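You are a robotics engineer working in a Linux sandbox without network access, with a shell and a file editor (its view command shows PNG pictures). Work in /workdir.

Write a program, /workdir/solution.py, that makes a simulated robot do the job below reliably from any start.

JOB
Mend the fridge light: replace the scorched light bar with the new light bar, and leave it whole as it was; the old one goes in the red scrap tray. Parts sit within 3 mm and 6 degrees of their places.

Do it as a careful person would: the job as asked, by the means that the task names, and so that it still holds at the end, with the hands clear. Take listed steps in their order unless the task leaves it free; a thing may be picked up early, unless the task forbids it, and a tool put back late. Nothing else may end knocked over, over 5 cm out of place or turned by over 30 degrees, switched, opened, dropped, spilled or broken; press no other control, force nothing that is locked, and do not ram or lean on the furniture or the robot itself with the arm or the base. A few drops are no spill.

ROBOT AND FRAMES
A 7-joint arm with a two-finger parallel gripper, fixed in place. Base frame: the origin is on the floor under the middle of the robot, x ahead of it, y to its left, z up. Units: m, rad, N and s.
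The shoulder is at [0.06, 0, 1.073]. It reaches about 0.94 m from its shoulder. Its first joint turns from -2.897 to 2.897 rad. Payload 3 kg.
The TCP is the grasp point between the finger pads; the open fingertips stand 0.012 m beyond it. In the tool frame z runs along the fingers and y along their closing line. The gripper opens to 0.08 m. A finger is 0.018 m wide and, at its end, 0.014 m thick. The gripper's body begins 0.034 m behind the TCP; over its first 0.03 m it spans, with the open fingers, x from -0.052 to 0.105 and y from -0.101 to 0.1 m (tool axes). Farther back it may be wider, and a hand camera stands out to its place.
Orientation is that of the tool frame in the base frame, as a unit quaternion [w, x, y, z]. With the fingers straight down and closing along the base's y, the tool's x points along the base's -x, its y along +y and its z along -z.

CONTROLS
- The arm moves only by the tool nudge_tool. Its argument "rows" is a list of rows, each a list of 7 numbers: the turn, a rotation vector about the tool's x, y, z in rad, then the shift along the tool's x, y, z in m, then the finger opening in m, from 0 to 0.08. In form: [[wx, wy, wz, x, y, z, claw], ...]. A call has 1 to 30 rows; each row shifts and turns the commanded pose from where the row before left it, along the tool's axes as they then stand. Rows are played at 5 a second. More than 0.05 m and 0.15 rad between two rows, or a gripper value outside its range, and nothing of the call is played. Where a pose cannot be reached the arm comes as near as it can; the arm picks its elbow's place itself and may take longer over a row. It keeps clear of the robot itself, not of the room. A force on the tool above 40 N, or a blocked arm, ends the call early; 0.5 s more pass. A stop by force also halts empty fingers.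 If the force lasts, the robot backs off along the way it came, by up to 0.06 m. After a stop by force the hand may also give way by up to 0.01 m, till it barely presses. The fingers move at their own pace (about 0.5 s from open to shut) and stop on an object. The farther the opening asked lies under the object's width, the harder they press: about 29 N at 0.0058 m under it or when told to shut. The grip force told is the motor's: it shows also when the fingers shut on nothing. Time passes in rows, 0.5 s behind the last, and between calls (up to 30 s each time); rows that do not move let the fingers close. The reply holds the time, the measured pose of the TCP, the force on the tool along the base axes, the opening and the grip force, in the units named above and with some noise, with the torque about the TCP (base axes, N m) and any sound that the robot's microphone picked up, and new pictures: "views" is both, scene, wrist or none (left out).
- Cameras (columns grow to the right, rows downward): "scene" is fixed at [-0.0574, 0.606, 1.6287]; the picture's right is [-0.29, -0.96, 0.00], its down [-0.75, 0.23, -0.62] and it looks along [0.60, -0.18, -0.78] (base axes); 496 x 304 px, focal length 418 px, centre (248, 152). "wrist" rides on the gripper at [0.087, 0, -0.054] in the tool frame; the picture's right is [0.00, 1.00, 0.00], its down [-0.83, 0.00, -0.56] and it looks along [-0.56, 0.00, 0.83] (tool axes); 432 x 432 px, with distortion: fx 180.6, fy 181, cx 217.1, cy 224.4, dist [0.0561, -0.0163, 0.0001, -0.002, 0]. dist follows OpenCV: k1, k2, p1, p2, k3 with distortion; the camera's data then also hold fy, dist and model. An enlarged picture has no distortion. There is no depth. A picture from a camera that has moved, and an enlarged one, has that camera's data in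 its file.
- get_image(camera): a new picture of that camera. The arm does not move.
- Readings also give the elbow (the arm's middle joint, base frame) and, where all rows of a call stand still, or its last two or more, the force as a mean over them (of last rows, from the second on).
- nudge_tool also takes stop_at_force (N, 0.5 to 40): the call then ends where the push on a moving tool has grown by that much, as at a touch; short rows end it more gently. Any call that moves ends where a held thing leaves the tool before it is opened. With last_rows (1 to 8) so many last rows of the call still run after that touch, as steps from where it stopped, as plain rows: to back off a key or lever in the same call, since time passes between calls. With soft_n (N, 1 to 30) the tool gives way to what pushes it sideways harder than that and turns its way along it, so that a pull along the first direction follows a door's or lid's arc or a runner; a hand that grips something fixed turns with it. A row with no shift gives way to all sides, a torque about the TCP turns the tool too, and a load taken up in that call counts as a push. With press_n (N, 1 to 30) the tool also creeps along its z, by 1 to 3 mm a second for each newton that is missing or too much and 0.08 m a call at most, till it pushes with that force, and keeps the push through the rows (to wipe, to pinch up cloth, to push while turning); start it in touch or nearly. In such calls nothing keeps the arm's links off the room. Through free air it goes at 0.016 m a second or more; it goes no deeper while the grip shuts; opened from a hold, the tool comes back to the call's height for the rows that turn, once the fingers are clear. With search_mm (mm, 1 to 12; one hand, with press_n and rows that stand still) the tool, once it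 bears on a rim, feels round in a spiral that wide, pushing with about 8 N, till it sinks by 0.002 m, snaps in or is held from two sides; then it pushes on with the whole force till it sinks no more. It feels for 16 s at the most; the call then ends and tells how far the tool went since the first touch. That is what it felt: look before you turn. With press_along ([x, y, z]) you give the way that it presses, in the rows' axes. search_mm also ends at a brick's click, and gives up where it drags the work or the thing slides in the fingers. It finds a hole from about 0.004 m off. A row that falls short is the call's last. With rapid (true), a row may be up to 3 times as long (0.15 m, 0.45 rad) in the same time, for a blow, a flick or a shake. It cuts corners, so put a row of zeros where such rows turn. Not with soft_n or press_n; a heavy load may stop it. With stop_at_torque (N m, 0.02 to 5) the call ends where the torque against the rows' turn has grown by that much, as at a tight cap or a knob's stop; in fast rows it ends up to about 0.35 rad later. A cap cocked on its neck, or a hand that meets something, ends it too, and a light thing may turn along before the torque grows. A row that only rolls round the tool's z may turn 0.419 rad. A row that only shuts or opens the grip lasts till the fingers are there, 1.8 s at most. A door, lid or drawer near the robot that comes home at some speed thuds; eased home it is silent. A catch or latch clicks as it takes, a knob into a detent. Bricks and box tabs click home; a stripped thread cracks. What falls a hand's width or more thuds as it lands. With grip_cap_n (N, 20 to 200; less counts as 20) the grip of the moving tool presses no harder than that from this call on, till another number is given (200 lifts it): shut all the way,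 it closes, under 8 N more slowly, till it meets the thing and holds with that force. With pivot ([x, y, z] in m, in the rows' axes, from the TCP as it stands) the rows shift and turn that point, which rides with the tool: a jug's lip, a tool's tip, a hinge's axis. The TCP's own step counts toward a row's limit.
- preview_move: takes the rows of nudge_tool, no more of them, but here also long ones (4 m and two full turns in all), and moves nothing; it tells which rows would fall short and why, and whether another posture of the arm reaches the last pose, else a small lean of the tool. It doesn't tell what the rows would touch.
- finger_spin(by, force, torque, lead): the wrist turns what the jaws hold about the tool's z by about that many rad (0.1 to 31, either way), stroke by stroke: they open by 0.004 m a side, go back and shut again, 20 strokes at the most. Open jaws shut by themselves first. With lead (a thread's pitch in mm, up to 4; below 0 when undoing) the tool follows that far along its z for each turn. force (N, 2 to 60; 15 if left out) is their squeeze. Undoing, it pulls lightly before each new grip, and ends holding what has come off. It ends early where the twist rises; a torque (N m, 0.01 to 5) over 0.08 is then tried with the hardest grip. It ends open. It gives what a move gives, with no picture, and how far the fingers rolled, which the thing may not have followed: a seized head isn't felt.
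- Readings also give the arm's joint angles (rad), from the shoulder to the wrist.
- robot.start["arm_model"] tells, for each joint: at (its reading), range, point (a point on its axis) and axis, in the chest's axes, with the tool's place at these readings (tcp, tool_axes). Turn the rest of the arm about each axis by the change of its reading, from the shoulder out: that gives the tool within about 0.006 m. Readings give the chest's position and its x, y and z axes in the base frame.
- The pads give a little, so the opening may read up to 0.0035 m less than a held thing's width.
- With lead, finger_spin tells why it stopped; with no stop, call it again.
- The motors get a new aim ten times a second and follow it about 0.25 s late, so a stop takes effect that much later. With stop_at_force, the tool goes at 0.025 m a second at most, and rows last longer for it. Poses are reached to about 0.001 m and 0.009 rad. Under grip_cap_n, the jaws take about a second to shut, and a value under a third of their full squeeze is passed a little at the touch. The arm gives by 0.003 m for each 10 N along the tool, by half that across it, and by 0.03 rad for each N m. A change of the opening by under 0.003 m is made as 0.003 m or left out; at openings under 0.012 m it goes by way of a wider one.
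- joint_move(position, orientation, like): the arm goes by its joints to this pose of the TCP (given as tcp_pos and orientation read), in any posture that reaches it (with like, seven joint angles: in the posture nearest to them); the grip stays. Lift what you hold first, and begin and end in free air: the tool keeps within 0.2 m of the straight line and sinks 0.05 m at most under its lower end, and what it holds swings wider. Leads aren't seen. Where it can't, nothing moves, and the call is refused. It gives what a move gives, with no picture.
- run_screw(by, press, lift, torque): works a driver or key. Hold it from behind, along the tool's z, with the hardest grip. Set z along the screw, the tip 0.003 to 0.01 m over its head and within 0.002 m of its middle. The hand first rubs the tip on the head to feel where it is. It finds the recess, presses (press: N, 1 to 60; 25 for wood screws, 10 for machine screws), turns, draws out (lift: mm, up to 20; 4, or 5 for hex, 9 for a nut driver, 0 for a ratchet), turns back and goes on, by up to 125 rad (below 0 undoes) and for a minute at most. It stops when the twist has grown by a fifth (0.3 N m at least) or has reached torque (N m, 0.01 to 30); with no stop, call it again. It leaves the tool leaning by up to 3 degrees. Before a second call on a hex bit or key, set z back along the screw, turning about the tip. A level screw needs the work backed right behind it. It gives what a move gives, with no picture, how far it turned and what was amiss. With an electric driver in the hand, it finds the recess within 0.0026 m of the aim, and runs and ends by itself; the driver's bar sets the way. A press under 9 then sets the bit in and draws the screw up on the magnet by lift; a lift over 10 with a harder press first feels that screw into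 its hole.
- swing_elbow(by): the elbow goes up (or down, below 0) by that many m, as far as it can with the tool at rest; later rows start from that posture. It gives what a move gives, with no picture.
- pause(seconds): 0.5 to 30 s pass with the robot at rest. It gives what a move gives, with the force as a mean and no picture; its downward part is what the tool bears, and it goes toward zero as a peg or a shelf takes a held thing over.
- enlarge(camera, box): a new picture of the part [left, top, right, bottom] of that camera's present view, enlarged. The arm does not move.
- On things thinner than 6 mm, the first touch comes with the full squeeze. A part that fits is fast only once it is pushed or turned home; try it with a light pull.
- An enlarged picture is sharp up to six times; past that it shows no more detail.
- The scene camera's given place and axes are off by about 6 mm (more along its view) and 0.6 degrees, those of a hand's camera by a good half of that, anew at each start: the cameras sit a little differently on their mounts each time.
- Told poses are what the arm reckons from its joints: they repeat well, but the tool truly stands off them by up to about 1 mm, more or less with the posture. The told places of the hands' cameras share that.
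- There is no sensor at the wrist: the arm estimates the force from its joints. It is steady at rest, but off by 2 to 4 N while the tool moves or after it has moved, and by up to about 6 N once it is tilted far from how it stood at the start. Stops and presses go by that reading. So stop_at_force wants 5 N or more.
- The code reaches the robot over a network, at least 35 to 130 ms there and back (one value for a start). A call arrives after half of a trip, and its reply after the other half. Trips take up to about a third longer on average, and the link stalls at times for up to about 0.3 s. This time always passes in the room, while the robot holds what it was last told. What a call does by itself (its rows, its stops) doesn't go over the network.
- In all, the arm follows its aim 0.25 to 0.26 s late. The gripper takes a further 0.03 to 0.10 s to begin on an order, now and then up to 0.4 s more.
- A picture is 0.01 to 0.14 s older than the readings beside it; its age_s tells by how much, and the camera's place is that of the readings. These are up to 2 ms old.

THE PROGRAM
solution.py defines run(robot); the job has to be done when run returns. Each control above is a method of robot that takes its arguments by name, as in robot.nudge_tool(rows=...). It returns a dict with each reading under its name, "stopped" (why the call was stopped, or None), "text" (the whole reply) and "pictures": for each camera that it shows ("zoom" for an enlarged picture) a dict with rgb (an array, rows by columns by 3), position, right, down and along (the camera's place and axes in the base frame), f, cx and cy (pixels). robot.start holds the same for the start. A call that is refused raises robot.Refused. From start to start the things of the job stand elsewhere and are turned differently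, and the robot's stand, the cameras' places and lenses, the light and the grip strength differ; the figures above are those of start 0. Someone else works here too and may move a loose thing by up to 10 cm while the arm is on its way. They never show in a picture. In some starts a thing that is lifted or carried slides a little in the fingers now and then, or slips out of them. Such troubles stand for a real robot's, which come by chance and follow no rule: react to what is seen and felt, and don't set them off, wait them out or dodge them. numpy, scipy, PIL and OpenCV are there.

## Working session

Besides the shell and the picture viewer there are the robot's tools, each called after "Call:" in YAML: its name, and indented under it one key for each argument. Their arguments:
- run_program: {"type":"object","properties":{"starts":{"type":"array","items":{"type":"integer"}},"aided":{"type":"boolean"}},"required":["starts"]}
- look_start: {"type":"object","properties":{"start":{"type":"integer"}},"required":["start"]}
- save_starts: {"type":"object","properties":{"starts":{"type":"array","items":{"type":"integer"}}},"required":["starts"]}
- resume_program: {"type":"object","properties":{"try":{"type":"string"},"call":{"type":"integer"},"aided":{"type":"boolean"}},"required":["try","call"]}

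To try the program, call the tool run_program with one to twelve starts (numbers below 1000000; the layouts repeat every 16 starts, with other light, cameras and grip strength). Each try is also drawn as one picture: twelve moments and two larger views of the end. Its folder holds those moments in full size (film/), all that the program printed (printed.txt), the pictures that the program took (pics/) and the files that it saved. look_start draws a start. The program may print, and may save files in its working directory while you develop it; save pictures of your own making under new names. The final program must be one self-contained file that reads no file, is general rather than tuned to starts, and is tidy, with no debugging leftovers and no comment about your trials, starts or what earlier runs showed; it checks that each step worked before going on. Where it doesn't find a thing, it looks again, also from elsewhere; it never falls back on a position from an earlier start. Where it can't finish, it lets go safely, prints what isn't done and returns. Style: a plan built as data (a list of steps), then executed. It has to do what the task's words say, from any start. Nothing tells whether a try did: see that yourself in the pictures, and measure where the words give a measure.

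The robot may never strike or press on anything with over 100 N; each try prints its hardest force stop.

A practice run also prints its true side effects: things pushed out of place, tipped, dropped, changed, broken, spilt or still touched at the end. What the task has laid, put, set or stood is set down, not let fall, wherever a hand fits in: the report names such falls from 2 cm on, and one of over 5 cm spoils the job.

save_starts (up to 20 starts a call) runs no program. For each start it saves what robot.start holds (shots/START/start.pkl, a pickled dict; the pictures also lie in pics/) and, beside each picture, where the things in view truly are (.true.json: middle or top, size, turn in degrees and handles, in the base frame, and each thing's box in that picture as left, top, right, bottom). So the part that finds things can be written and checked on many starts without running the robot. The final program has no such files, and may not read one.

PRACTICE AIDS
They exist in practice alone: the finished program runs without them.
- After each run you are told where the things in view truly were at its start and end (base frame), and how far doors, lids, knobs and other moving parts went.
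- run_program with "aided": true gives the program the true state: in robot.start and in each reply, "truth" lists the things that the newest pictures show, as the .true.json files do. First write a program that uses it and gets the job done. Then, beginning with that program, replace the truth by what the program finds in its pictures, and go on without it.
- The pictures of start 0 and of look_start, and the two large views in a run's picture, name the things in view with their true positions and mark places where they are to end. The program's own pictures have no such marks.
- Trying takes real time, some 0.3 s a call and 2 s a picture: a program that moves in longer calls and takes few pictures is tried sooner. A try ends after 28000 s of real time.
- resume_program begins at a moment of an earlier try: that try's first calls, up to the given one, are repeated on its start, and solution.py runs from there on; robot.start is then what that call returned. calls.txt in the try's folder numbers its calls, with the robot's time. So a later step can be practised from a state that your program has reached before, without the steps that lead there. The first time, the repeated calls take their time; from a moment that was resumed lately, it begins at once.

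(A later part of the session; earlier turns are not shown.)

View /workdir/runs/003_start3/film.png

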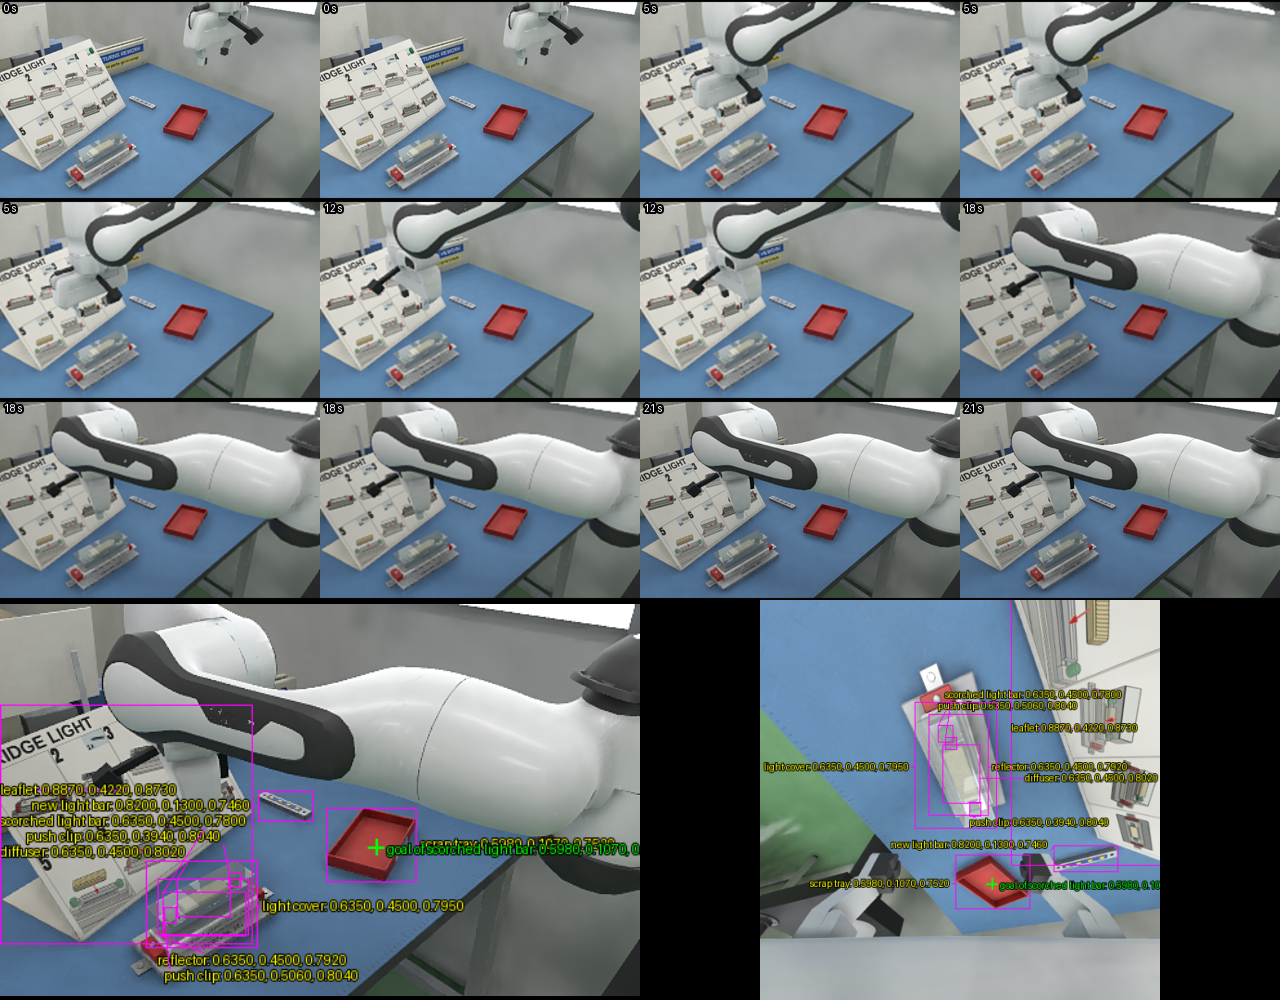

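```bash
cd /workdir; cat > dev/mont.py <<'EOF'
import sys, cv2, numpy as np
def mont(files, out, cols=3, scale=1.0):
    ims=[cv2.imread(f) if isinstance(f,str) else f for f in files]
    ims=[cv2.resize(i,None,fx=scale,fy=scale,interpolation=cv2.INTER_CUBIC if scale>1 else cv2.INTER_AREA) for i in ims]
    h=max(i.shape[0] for i in ims); w=max(i.shape[1] for i in ims)
    rows=(len(ims)+cols-1)//cols
    m=np.zeros((rows*h,cols*w,3),np.uint8)
    for k,i in enumerate(ims):
        m[k//cols*h:k//cols*h+i.shape[0],k%cols*w:k%cols*w+i.shape[1]]=i
        if isinstance(files[k],str): cv2.putText(m,files[k].split('/')[-1][:-4],(k%cols*w+3,k//cols*h+12),0,0.4,(0,255,255),1)
    cv2.imwrite(out,m); print(m.shape)
if __name__=='__main__':
    mont(sys.argv[4:],sys.argv[1],int(sys.argv[2]),float(sys.argv[3]))
EOF
P=runs/003_start3/pics; python3 dev/mont.py pics/m1.png 3 1.3 $P/00[1-7]_zoom.png;  python3 dev/mont.py pics/m2.png 4 1.1 $P/01*.png $P/02[0-5]*.png; cat $P/011_zoom.json
```

```text
(1185, 1935, 3)
(950, 1900, 3)
{"position": [0.5491, 0.4495, 0.9828], "right": [-0.0009, 1.0, -0.0001], "down": [0.8266, 0.0008, 0.5628], "along": [0.5628, 0.0003, -0.8266], "f": 396.1, "cx": 217.5, "cy": 246.2, "age_s": 0.046}
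```

View /workdir/pics/m1.png

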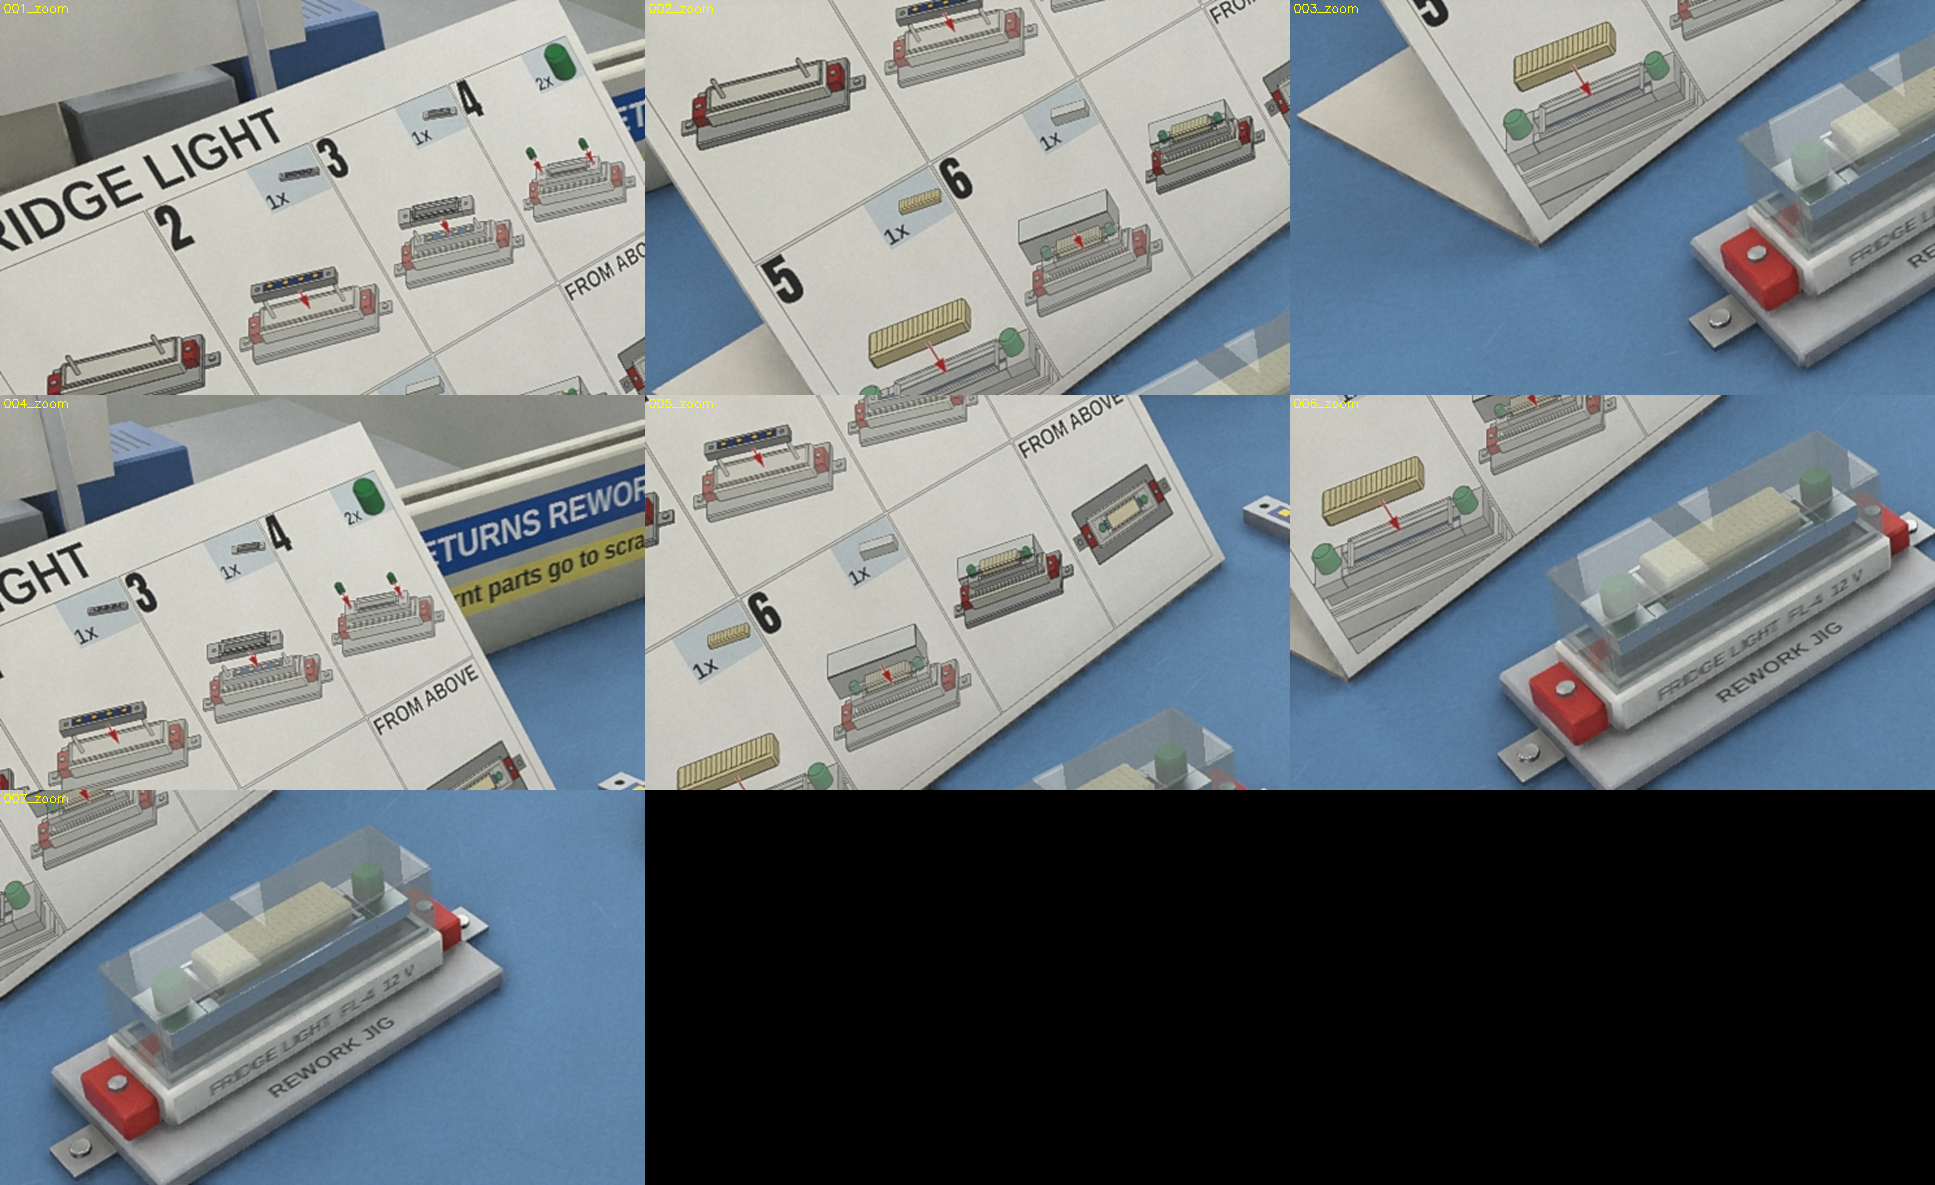

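View /workdir/pics/m2.png

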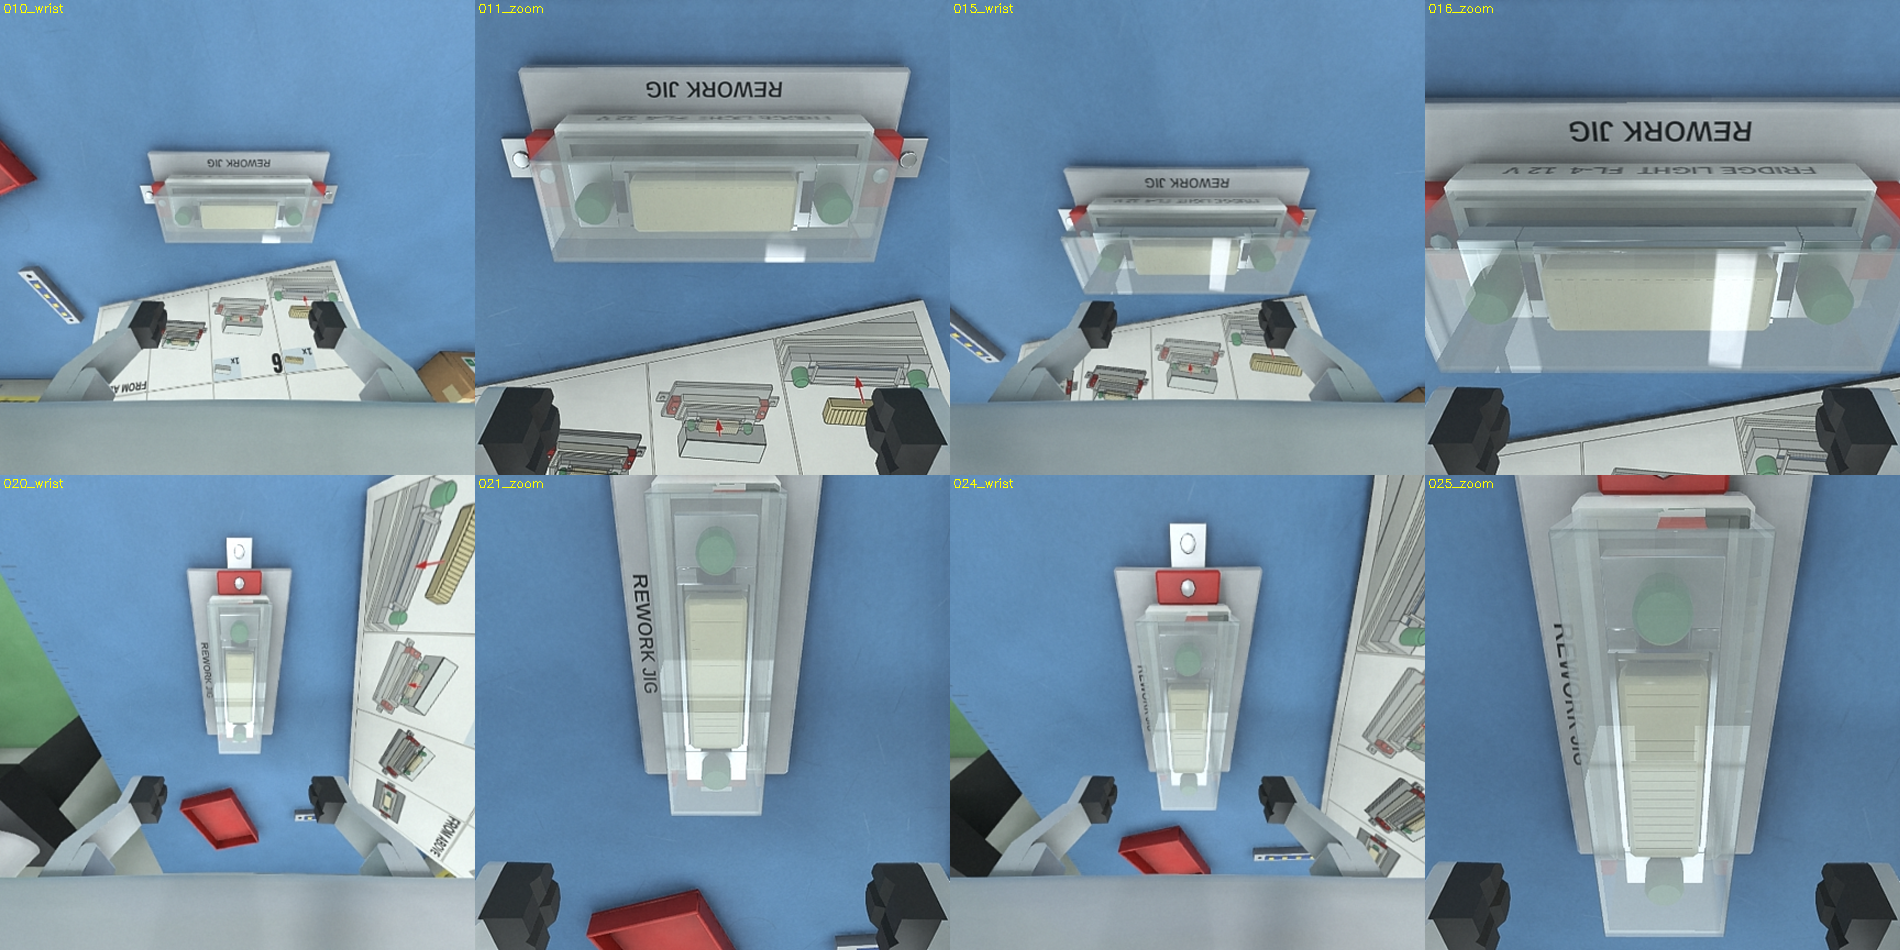

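```bash
cd /workdir; cat > dev/base.py <<'EOF'
import numpy as np, cv2, pickle
from scipy.spatial.transform import Rotation as Rot

def quat_R(q):
    return Rot.from_quat([q[1], q[2], q[3], q[0]]).as_matrix()
def R_quat(R):
    q = Rot.from_matrix(R).as_quat()
    return [float(q[3]), float(q[0]), float(q[1]), float(q[2])]
def down(yaw):
    c, s = np.cos(yaw), np.sin(yaw)
    return np.array([[c, s, 0], [s, -c, 0], [0, 0, -1.]])
def rows_between(p0, R0, p1, R1, claw, step=0.04, turn=0.13):
    rv = Rot.from_matrix(R0.T @ R1).as_rotvec()
    n = max(1, int(np.ceil(np.linalg.norm(p1-p0)/step)), int(np.ceil(np.linalg.norm(rv)/turn)))
    rows = []; R = R0
    for i in range(n):
        rows.append([*map(float, rv/n), *map(float, R.T @ (p1-p0)/n), float(claw)])
        R = R @ Rot.from_rotvec(rv/n).as_matrix()
    return rows
class Arm:
    def __init__(s, robot):
        s.r = robot; s.last = robot.start; s.claw = 0.08; s.n = 0
        s.cp, s.cR = s.p, s.R
    @property
    def p(s): return np.array(s.last['tcp_pos'], float)
    @property
    def R(s): return quat_R(s.last['orientation'])
    def go(s, p, R=None, claw=None, step=0.04, tag='go', **kw):
        if claw is not None: s.claw = claw
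        R = s.cR if R is None else R
        p = np.array(p, float)
        rows = rows_between(s.cp, s.cR, p, R, s.claw, step)
        while len(rows) > 30:
            s.last = s.r.nudge_tool(rows=rows[:30]); rows = rows[30:]
        s.last = s.r.nudge_tool(rows=rows, **kw)
        s.cp, s.cR = p, R
        s.say(tag, p, R)
        if s.last['stopped']: s.cp, s.cR = s.p, s.R
        return s.last
    def grip(s, claw, n=3, **kw):
        s.claw = claw
        s.last = s.r.nudge_tool(rows=[[0,0,0,0,0,0,claw]]*n, **kw)
        s.say('grip', s.cp, s.cR)
    def say(s, tag, p, R):
        l = s.last
        known = ('t:','tcp_pos','orientation','force','wrist_torque','width','grip_force','joint','elbow','chest','pictures','truth')
        print(tag, 't', l['t'], 'z', l['tcp_pos'][2], 'err', np.round((s.p-p)*1000, 1), np.round(Rot.from_matrix(s.R@R.T).as_rotvec()*1000), 'F', l['force'], 'w', l['width'], 'g', l['grip_force'], 'q7', l['joint angles'][6], l['stopped'] or '', [x for x in l['text'].split('\n') if not x.startswith(known)] or '')
    def shot(s, name, box=None):
        r = s.r.get_image(camera='wrist') if box is None else s.r.enlarge(camera='wrist', box=box)
        pic = list(r['pictures'].values())[0]
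        pickle.dump(dict(pic=pic, p=s.p, R=s.R, w=s.last['width'], truth=r.get('truth')), open(name + '.pkl', 'wb'))
        return r
EOF
cat dev/base.py > solution.py; cat >> solution.py <<'EOF'

def run(robot):
    a = Arm(robot)
    T = {t['name']: t for t in robot.start['truth']}
    c = np.array(T['light cover']['centre']); yaw = np.radians(T['light cover']['yaw'])
    u = np.array([np.cos(yaw), np.sin(yaw), 0]); v = np.array([-u[1], u[0], 0])
    def P(du, dv, z): return np.array([*(c + du*u + dv*v)[:2], z])
    R = down(yaw)
    def survey(name):
        a.go(P(-0.02,0,0.90), R); a.shot(name+'_a', [116,90,316,290])
        a.go(P(0,0,0.90), down(yaw-np.pi/2)); a.shot(name+'_b', [106,110,326,330])
        a.go(P(0,0,0.90), R)
    def move(name, du, zg, opening, dest, dz):
        a.go(P(du,0,0.87), R, claw=opening)
        a.go(P(du,0,zg), step=0.02, stop_at_force=10)
        a.grip(0.0, n=5, grip_cap_n=40)
        a.shot(name+'_grip')
        for h in (0.002,0.004,0.006,0.009,0.012,0.02):
            a.go(P(du,0,zg+h), tag='pull')
        a.go(P(du,0,0.87), step=0.02)
        a.shot(name+'_held')
        a.go(P(*dest,0.87))
        a.go(P(*dest,zg-dz+0.01), step=0.03)
        a.shot(name+'_low')
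        a.go(P(*dest,zg-dz-0.004), step=0.002, stop_at_force=6, tag='set')
        a.grip(opening)
        a.go(P(*dest,0.85), R)
        a.shot(name+'_laid', [116,90,316,290])
    a.go(P(0,0,0.97), R)
    move('cover', 0, 0.803, 0.075, (-0.22,-0.0), 0.034)
    survey('s1')
    move('diffuser', 0, 0.812, 0.05, (-0.2,-0.09), 0.056)
    survey('s2')
    move('clip1', 0.056, 0.8095, 0.04, (0.07,-0.10), 0.056)
    move('clip2', -0.056, 0.8095, 0.04, (-0.0,-0.10), 0.056)
    survey('s3')
    move('refl', 0, 0.7995, 0.06, (-0.1,-0.16), 0.046)
    survey('s4')
    move('bar', 0, 0.7885, 0.04, (0.1,-0.16), 0.034)
    survey('s5')
EOF
```

```text
(no output)
```

Call:
run_program:
  starts: [3]
  aided: true

```text
start 3: the program ran to its end; ended at 174 s after 145 calls; force stops 22, the hardest at 64 N; side effects: none; picture: runs/004_start3/film.png
truly, at the start (base frame, m): new light bar middle [0.82, 0.13, 0.746], turned -174.0 degrees; reflector middle [0.635, 0.45, 0.792], turned -90.0 degrees; diffuser middle [0.635, 0.45, 0.802], turned -90.0 degrees; push clip middle [0.635, 0.506, 0.804], turned -90.0 degrees; push clip middle [0.635, 0.394, 0.804], turned -90.0 degrees; light cover middle [0.635, 0.45, 0.795], turned -90.0 degrees; scorched light bar middle [0.635, 0.45, 0.78], turned -90.0 degrees; red scrap tray top [0.598, 0.107, 0.744], turned -70.0 degrees; scrap tray middle [0.598, 0.107, 0.752], turned -70.0 degrees
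truly, at the end (base frame, m): new light bar middle [0.82, 0.13, 0.746], turned -174.0 degrees; reflector middle [0.481, 0.551, 0.788], turned -90.0 degrees; diffuser middle [0.481, 0.552, 0.798], turned -90.0 degrees; push clip middle [0.668, 0.576, 0.748], turned -64.0 degrees; push clip middle [0.542, 0.383, 0.747], turned -109.0 degrees; light cover middle [0.552, 0.569, 0.761], turned -156.0 degrees; scorched light bar middle [0.475, 0.35, 0.746], turned -90.0 degrees; red scrap tray top [0.598, 0.107, 0.744], turned -70.0 degrees; leaflet middle [0.887, 0.422, 0.873], turned -75.0 degrees; scrap tray middle [0.598, 0.107, 0.752], turned -70.0 degrees
hardest at 64 N']
pull t 153.0 z 0.7894 err [-0.1  0.2 -1.1] [-6. -0.  6.] F [0.7, 0.3, -0.7] w 0.0234 g 32.3 q7 -0.826  ['stops so far: 22, the hardest at 64 N']
pull t 153.7 z 0.7916 err [ 0.1  0.2 -0.9] [-6. -0.  6.] F [0.0, -0.1, -1.5] w 0.0234 g 32.5 q7 -0.826  ['stops so far: 22, the hardest at 64 N']
pull t 154.5 z 0.7936 err [ 0.1  0.4 -0.9] [-6. -0.  6.] F [0.5, 0.1, -1.9] w 0.0234 g 31.9 q7 -0.826  ['stops so far: 22, the hardest at 64 N']
pull t 155.3 z 0.7969 err [ 0.   0.4 -0.6] [-6. -0.  6.] F [-0.1, -0.3, -2.9] w 0.0234 g 32.8 q7 -0.826  ['stops so far: 22, the hardest at 64 N']
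pull t 156.0 z 0.8001 err [-0.4  0.3 -0.4] [-6. -0.  6.] F [0.6, -1.1, -1.6] w 0.0234 g 32.0 q7 -0.826  ['stops so far: 22, the hardest at 64 N']
pull t 156.8 z 0.808 err [-0.1  0.3 -0.5] [-6. -0.  6.] F [0.4, 0.0, -1.5] w 0.0234 g 32.0 q7 -0.826  ['stops so far: 22, the hardest at 64 N']
go t 158.3 z 0.87 err [-0.3  0.3  0. ] [-6. -0.  6.] F [-0.3, -1.7, -1.2] w 0.0234 g 32.1 q7 -0.831  ['stops so far: 22, the hardest at 64 N']
go t 160.1 z 0.8701 err [0.3 0.4 0.1] [-6. -0.  3.] F [1.5, -1.1, -0.2] w 0.0234 g 31.9 q7 -0.787  ['stops so far: 22, the hardest at 64 N']
go t 161.4 z 0.7644 err [-0.1  0.5 -0.1] [-3. -0.  6.] F [-0.4, -1.4, -0.3] w 0.0234 g 31.8 q7 -0.733  ['stops so far: 22, the hardest at 64 N']
set t 163.7 z 0.7548 err [0.4 0.7 4.3] [-3. -0.  6.] F [0.0, -1.2, 0.3] w 0.0234 g 32.1 q7 -0.73 stopped in row 8: the force on the tool changed by as much as was asked; the commanded pose now lies on the row's line, as far along as the tool got ['stops so far: 22, the hardest at 64 N', "stopped in row 8: the force on the tool changed by as much as was asked; the commanded pose now lies on the row's line, as far along as the tool got"]
grip t 165.0 z 0.7548 err [0. 0. 0.] [0. 0. 0.] F [-0.1, -1.4, 0.5] w 0.0406 g 0.1 q7 -0.73  ['mean force: [-0.09, -1.35, 0.52]', 'stops so far: 22, the hardest at 64 N']
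go t 166.2 z 0.8497 err [-0.3 -1.6 -0.3] [ 0. -3. -3.] F [1.3, -0.8, 0.4] w 0.0406 g 0.0 q7 -0.773  ['stops so far: 22, the hardest at 64 N']
go t 168.0 z 0.9005 err [ 0.6 -2.1  0.5] [-1. -1. -3.] F [0.8, -1.0, 0.4] w 0.0406 g 0.2 q7 -0.806  ['stops so far: 22, the hardest at 64 N']
go t 171.2 z 0.9003 err [ 0.4 -1.7  0.3] [ 2. -4. -8.] F [-0.8, 0.2, -0.7] w 0.0406 g 0.0 q7 0.634  ['stops so far: 22, the hardest at 64 N']
go t 174.5 z 0.8998 err [ 0.8 -1.8 -0.2] [ 1.  4. -7.] F [0.2, -1.1, -0.2] w 0.0406 g 0.0 q7 -0.831  ['stops so far: 22, the hardest at 64 N']
```

```bash
cd /workdir; sed -e "s/\['stops so far.*//" -e "s/, 'stops so far.*//" -e 's/the commanded pose now.*//' runs/004_start3/printed.txt | cut -c1-190 | head -60
```

```text
go t 3.4 z 0.9696 err [ 0.4 -0.1 -0.4] [ 1. -1.  3.] F [0.7, -0.9, -0.1] w 0.08 g 0.1 q7 -0.86  
go t 4.5 z 0.8702 err [-0.1  0.   0.2] [ 1. -1.  3.] F [0.5, -0.7, 0.4] w 0.0749 g 0.1 q7 -0.848  
go t 7.8 z 0.8029 err [-0.4  0.  -0.1] [ 1. -1.  3.] F [0.1, -0.9, 0.6] w 0.0749 g 0.0 q7 -0.841  
grip t 9.5 z 0.8031 err [ 0.  -0.1  0.1] [ 1. -1.  3.] F [0.3, -0.5, 0.4] w 0.0503 g 32.3 q7 -0.841  ['mean force: [0.34, -0.71, 0.58]']
pull t 10.3 z 0.8031 err [ 0.  -0.1 -1.9] [ 1. -1.  3.] F [1.2, 0.2, -3.9] w 0.0503 g 32.3 q7 -0.841  
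pull t 11.1 z 0.8031 err [ 0.  -0.1 -3.9] [ 1. -1.  3.] F [1.6, 0.5, -9.1] w 0.0503 g 32.0 q7 -0.841  
pull t 11.9 z 0.8031 err [ 0.  -0.1 -5.9] [ 1. -1.  3.] F [2.4, 1.3, -13.6] w 0.0503 g 31.6 q7 -0.841  
pull t 13.4 z 0.811 err [-0.6 -0.8 -1. ] [ 1. -1.  3.] F [1.0, -1.3, -1.4] w 0.0503 g 32.4 q7 -0.841  ['heard: pop']
pull t 14.9 z 0.8155 err [ 0.2 -0.5  0.5] [ 1. -1.  3.] F [0.7, -1.0, -0.7] w 0.0503 g 32.0 q7 -0.841  
pull t 15.7 z 0.8228 err [-0.1 -0.4 -0.2] [ 1. -1.  3.] F [-0.1, -2.1, -0.2] w 0.0503 g 32.0 q7 -0.841  
go t 16.8 z 0.8706 err [ 0.1 -0.7  0.6] [ 1. -1.  3.] F [1.0, -0.2, -0.3] w 0.0503 g 31.7 q7 -0.845  
go t 18.6 z 0.87 err [  -1.1 -103.1    0. ] [0. 0. 3.] F [0.1, -0.8, 0.1] w 0.0503 g 31.3 q7 -0.763  ['out of reach, approached as far as the arm can: row 4 (row 4: the arm is stretched; sho
go t 19.9 z 0.8085 err [  -3.9 -101.9   29.5] [-4. -7. 11.] F [3.8, 9.2, 5.0] w 0.0503 g 32.3 q7 -0.775  ['out of reach, approached as far as the arm can: row 4 (row 4: the arm is stretched;
set t 22.4 z 0.7961 err [  -5.7 -101.3   31.1] [ 0. -6. 11.] F [0.4, 0.4, 1.1] w 0.0503 g 32.0 q7 -0.778 stopped in row 8: the force on the tool changed by as much as was asked; 
grip t 23.7 z 0.7959 err [ 0.7 -0.9 -0.2] [0. 0. 0.] F [0.5, -1.0, 0.0] w 0.0753 g 0.1 q7 -0.78  ['mean force: [0.6, -0.51, 0.17]']
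go t 24.5 z 0.7972 err [  -5.8 -101.3  -52.8] [ 0. -6. 11.] F [0.3, -0.8, 0.5] w 0.0753 g 0.1 q7 -0.777  ['out of reach, approached as far as the arm can: row 1 (row 1: the arm is stretched;
go t 26.6 z 0.8467 err [  -4.2 -101.2  -53.3] [ 3. -6. 11.] F [-0.5, 0.3, 0.5] w 0.0753 g 0.1 q7 -0.972  
go t 29.8 z 0.8471 err [  -3.7 -101.8  -52.9] [ 4. -8.  8.] F [0.5, -1.6, 1.1] w 0.0753 g 0.1 q7 0.414  
go t 33.1 z 0.8467 err [  -3.5 -100.9  -53.3] [ 0. -6. 11.] F [1.2, -1.7, -0.5] w 0.0753 g 0.0 q7 -0.99  
go t 34.4 z 0.8165 err [  -3.4 -101.2  -53.5] [ 0. -6. 11.] F [0.8, -0.5, -0.1] w 0.0503 g 0.2 q7 -0.986  
go t 37.3 z 0.7656 err [  -2.9 -101.1  -46.4] [ 3. -6. 14.] F [-0.6, -1.5, 1.7] w 0.0503 g 0.0 q7 -0.997 stopped in row 3: the force on the tool changed by as much as was asked; 
grip t 39.1 z 0.7657 err [3.1 0.1 0.1] [-1.  1. -3.] F [13.5, 3.6, 0.5] w 0.0402 g 32.0 q7 -0.997  ['mean force: [10.31, 2.43, 0.49]']
pull t 40.1 z 0.7661 err [  0.2 -99.8 -47.9] [ -8.   6. -14.] F [0.7, -2.4, 3.6] w 0.0402 g 32.0 q7 -0.981 stopped in row 2: the force on the tool passed its limit at 62 N (the readings are 
pull t 41.0 z 0.7663 err [  0.2 -99.5 -49.7] [-8.  0.  0.] F [-0.9, -4.1, 2.5] w 0.0402 g 31.9 q7 -0.972 stopped in row 2: the force on the tool passed its limit at 57 N (the readings are fr
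pull t 41.9 z 0.7663 err [  0.2 -99.4 -51.7] [-1.  1. -0.] F [0.5, -2.7, 0.0] w 0.0402 g 31.7 q7 -0.969 stopped in row 2: the force on the tool passed its limit at 48 N (the readings are fro
pull t 42.9 z 0.7664 err [  0.2 -99.3 -54.6] [-1. -1.  0.] F [2.0, -2.2, 1.4] w 0.0402 g 32.2 q7 -0.965 stopped in row 2: the force on the tool passed its limit at 48 N (the readings are fro
pull t 43.8 z 0.767 err [  0.  -99.1 -57. ] [-7.  1. -0.] F [2.0, -3.5, 1.5] w 0.0402 g 31.8 q7 -0.958 stopped in row 2: the force on the tool passed its limit at 64 N (the readings are from
pull t 44.8 z 0.7671 err [  0.  -99.  -64.9] [-3.  0.  0.] F [0.6, -4.7, -0.9] w 0.0402 g 32.5 q7 -0.955 stopped in row 2: the force on the tool passed its limit at 46 N (the readings are fr
go t 45.9 z 0.7673 err [   0.   -98.9 -102.7] [-4.  1. -0.] F [1.5, -4.0, 0.2] w 0.0398 g 32.2 q7 -0.951 stopped in row 3: the force on the tool passed its limit at 48 N (the readings are fr
go t 46.9 z 0.7673 err [  90.  -298.7 -102.7] [-1. -1. -3.] F [2.5, -4.2, 0.3] w 0.0398 g 32.1 q7 -0.946 stopped in row 2: the force on the tool passed its limit at 48 N (the readings are fr
go t 47.8 z 0.767 err [  90.2 -298.2    1. ] [ 1. -1. -3.] F [2.7, -5.4, 2.2] w 0.0402 g 32.0 q7 -0.941 stopped in row 2: the force on the tool passed its limit at 62 N (the readings are fro
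set t 62.9 z 0.7668 err [  90.1 -297.7   14.8] [3. 0. 3.] F [0.3, -3.7, -0.1] w 0.0402 g 32.1 q7 -0.932 stopped in row 3: the force on the tool changed by as much as was asked; 
grip t 64.3 z 0.767 err [0.  0.  0.2] [0. 0. 0.] F [1.8, -1.4, 0.6] w 0.0499 g 0.1 q7 -0.932  ['mean force: [1.66, -1.77, 0.61]'
go t 65.4 z 0.7682 err [  87.2 -289.8  -81.8] [-54.   8.  -3.] F [0.9, -5.7, 0.6] w 0.0499 g 0.0 q7 -0.908 stopped in row 3: the force on the tool passed its limit at 64 N (the readings are 
go t 66.3 z 0.7697 err [  -3.3 -109.5 -130.3] [-59.  17. -14.] F [0.2, -4.1, 0.8] w 0.0499 g 0.0 q7 -0.895 stopped in row 2: the force on the tool passed its limit at 40 N (the readings are 
go t 69.4 z 0.9005 err [-1.3  0.4  0.5] [ 4. -2.  4.] F [1.0, -1.1, -1.0] w 0.0499 g 0.0 q7 0.592  
go t 72.6 z 0.9004 err [-0.4  0.   0.4] [-3. -0.  7.] F [-0.6, -0.5, -0.2] w 0.0499 g 0.1 q7 -0.871  
go t 73.5 z 0.8702 err [-1.1  0.   0.2] [-1. -1.  7.] F [0.9, -1.0, 0.4] w 0.0402 g 0.0 q7 -0.932  
go t 76.5 z 0.8097 err [-0.1  0.5  0.2] [-3. -0.  7.] F [0.7, -1.1, -0.1] w 0.0402 g 0.0 q7 -0.923  
grip t 78.3 z 0.8097 err [0.2 0.5 0.2] [-1. -1.  7.] F [2.1, -1.1, 0.2] w 0.0152 g 31.5 q7 -0.923  ['mean force: [1.69, -1.09, 0.06]'
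pull t 79.1 z 0.8097 err [ 0.2  0.5 -1.8] [-1. -1.  7.] F [5.3, 1.8, -4.0] w 0.0152 g 32.0 q7 -0.923  
pull t 79.8 z 0.8097 err [ 0.2  0.5 -3.8] [-1. -1.  7.] F [7.1, 3.0, -7.9] w 0.0152 g 31.7 q7 -0.923  
pull t 80.6 z 0.8162 err [-0.4 -0.1  0.7] [-1. -1.  7.] F [0.5, -1.4, 0.5] w 0.0152 g 32.3 q7 -0.923  ['heard: pop'
pull t 81.4 z 0.8187 err [-0.3  0.   0.2] [-3. -0.  7.] F [0.4, -1.8, -0.2] w 0.0152 g 31.7 q7 -0.923  
pull t 82.1 z 0.8221 err [-0.4 -0.2  0.6] [-3. -0.  7.] F [0.9, -1.5, 0.0] w 0.0152 g 32.0 q7 -0.923  
pull t 82.9 z 0.8294 err [-0.6 -0.1 -0.1] [-3. -0.  6.] F [0.4, -2.3, -0.4] w 0.0152 g 32.0 q7 -0.923  
go t 84.2 z 0.8709 err [-0.7 -0.2  0.9] [-3. -0.  6.] F [-0.4, -0.8, -0.7] w 0.0152 g 31.4 q7 -0.927  
go t 85.4 z 0.8694 err [-0.6 -1.1 -0.6] [ 1. -1.  3.] F [0.6, -1.9, -0.2] w 0.0152 g 32.2 q7 -0.84  
go t 86.8 z 0.7643 err [0.  0.7 0.8] [ 1. -4.  3.] F [0.2, -1.7, 0.0] w 0.0152 g 31.8 q7 -0.826  
set t 88.6 z 0.7606 err [ 0.2 -0.1 11.1] [  1. -10.   3.] F [-0.3, -0.5, 0.7] w 0.0152 g 32.2 q7 -0.82 stopped in row 6: the force on the tool changed by as much as was asked; 
grip t 89.9 z 0.7606 err [-0.3  0.2  0. ] [1. 1. 0.] F [0.0, -1.3, 2.4] w 0.0402 g 0.0 q7 -0.82  ['mean force: [0.11, -1.18, 2.11]'
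go t 91.1 z 0.8485 err [-0.5 -0.5 -1.5] [ 4. 10.  3.] F [-0.2, -1.3, 0.0] w 0.0402 g 0.1 q7 -0.848  
go t 92.7 z 0.8683 err [ 0.  -0.2 -1.7] [-0. 11.  3.] F [-0.3, -0.8, 0.5] w 0.0402 g 0.1 q7 -0.81  
go t 94.5 z 0.8501 err [ 0.9  0.3 40.6] [1. 7. 3.] F [-0.3, -1.0, 2.1] w 0.0402 g 0.0 q7 -0.808 stopped in row 2: the force on the tool changed by as much as was asked; 
grip t 96.3 z 0.85 err [-0.6 -0.7 -0.1] [0. 0. 0.] F [1.9, -1.4, 0.5] w 0.0 g 23.8 q7 -0.806  ['mean force: [1.83, -1.33, 1.16]'
pull t 97.3 z 0.8499 err [ 3.1  0.8 38.4] [ 4. -7. -0.] F [-1.6, -1.6, 4.7] w 0.0 g 0.0 q7 -0.806 stopped in row 1: the force on the tool passed its limit at 50 N (the readings are from afte
pull t 98.2 z 0.8501 err [ 3.7  1.  36.6] [ 8. -8. -0.] F [-1.0, -2.9, 6.2] w 0.0 g 0.2 q7 -0.805 stopped in row 1: the force on the tool passed its limit at 50 N (the readings are from afte
pull t 99.1 z 0.85 err [ 5.1  1.4 34.5] [  9. -14.  -0.] F [-1.5, -2.4, 6.6] w 0.0 g 0.0 q7 -0.801 stopped in row 1: the force on the tool passed its limit at 60 N (the readings are from aft
pull t 100.1 z 0.8501 err [ 5.7  2.4 31.6] [ 11. -14.  -0.] F [-0.7, -3.2, 5.6] w 0.0 g 0.3 q7 -0.798 stopped in row 1: the force on the tool passed its limit at 48 N (the readings are from 
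pull t 101.1 z 0.8499 err [ 6.3  3.6 28.4] [ 14. -17.  -1.] F [0.3, -0.9, 5.1] w 0.0 g 0.1 q7 -0.794 stopped in row 1: the force on the tool passed its limit at 48 N (the readings are from a
```

View /workdir/runs/004_start3/film.png

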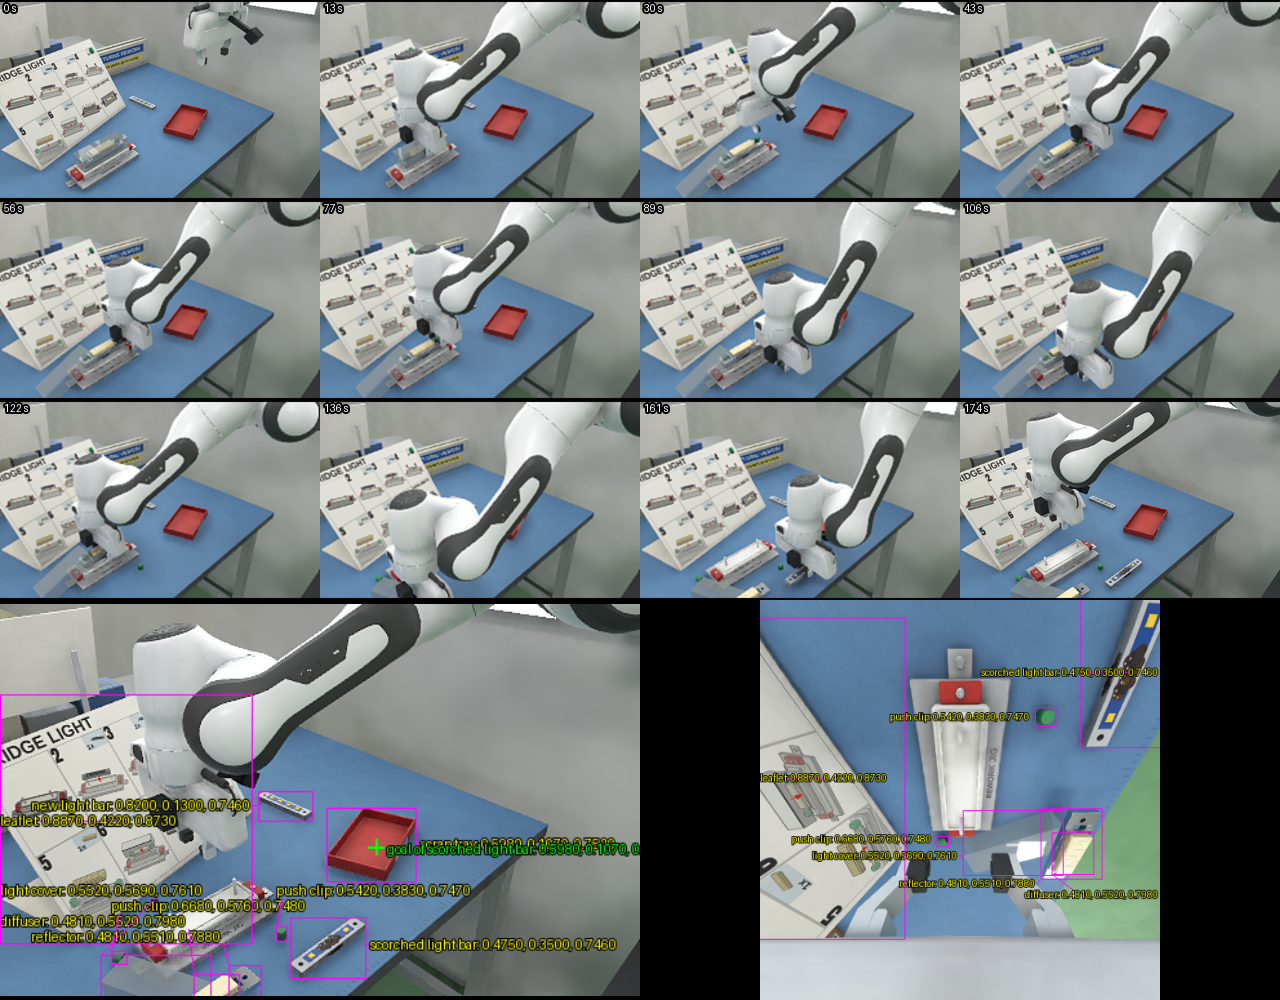

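```bash
cd /workdir; cat > dev/maps.py <<'EOF'
import pickle, json, numpy as np, cv2
tiles=[]
for i in range(16):
    s=pickle.load(open(f'shots/{i}/start.pkl','rb')); pic=s['pictures']['scene']
    T={}
    for c in ['scene','wrist']:
        for t in json.load(open(f'shots/{i}/pics/000_{c}.true.json'))['things']: T[t['name']]=t
    c=np.array(T['light cover']['centre']); yaw=np.radians(T['light cover']['yaw'])
    u=np.array([np.cos(yaw),np.sin(yaw),0]); v=np.array([-u[1],u[0],0])
    res=0.0025
    U,V=np.meshgrid(np.arange(-0.45,0.75,res),np.arange(0.45,-0.45,-res))
    X=c+U[...,None]*u+V[...,None]*v; X[...,2]=0.74
    d=X-pic['position']; z=d@pic['along']
    mx=(pic['cx']+pic['f']*(d@pic['right'])/z).astype('f4'); my=(pic['cy']+pic['f']*(d@pic['down'])/z).astype('f4')
    im=cv2.remap(pic['rgb'],mx,my,cv2.INTER_LINEAR)[:,:,::-1].copy()
    r=np.hypot(X[...,0]-0.06,X[...,1])
    im[np.abs(r-0.79)<0.002]=(0,255,255); im[np.abs(r-0.35)<0.002]=(0,255,255)
    for g in np.arange(-0.4,0.75,0.1): im[(np.abs(U-g)<0.0013)&(np.abs((V+0.005)%0.1)<0.011)]=255
    cv2.putText(im,str(i),(5,20),0,0.7,(0,255,255),2)
    tiles.append(im)
cv2.imwrite('pics/m1.png',np.vstack([np.hstack(tiles[4*r:4*r+4]) for r in range(4)]))
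EOF
python3 dev/maps.py
```

```text
(no output)
```

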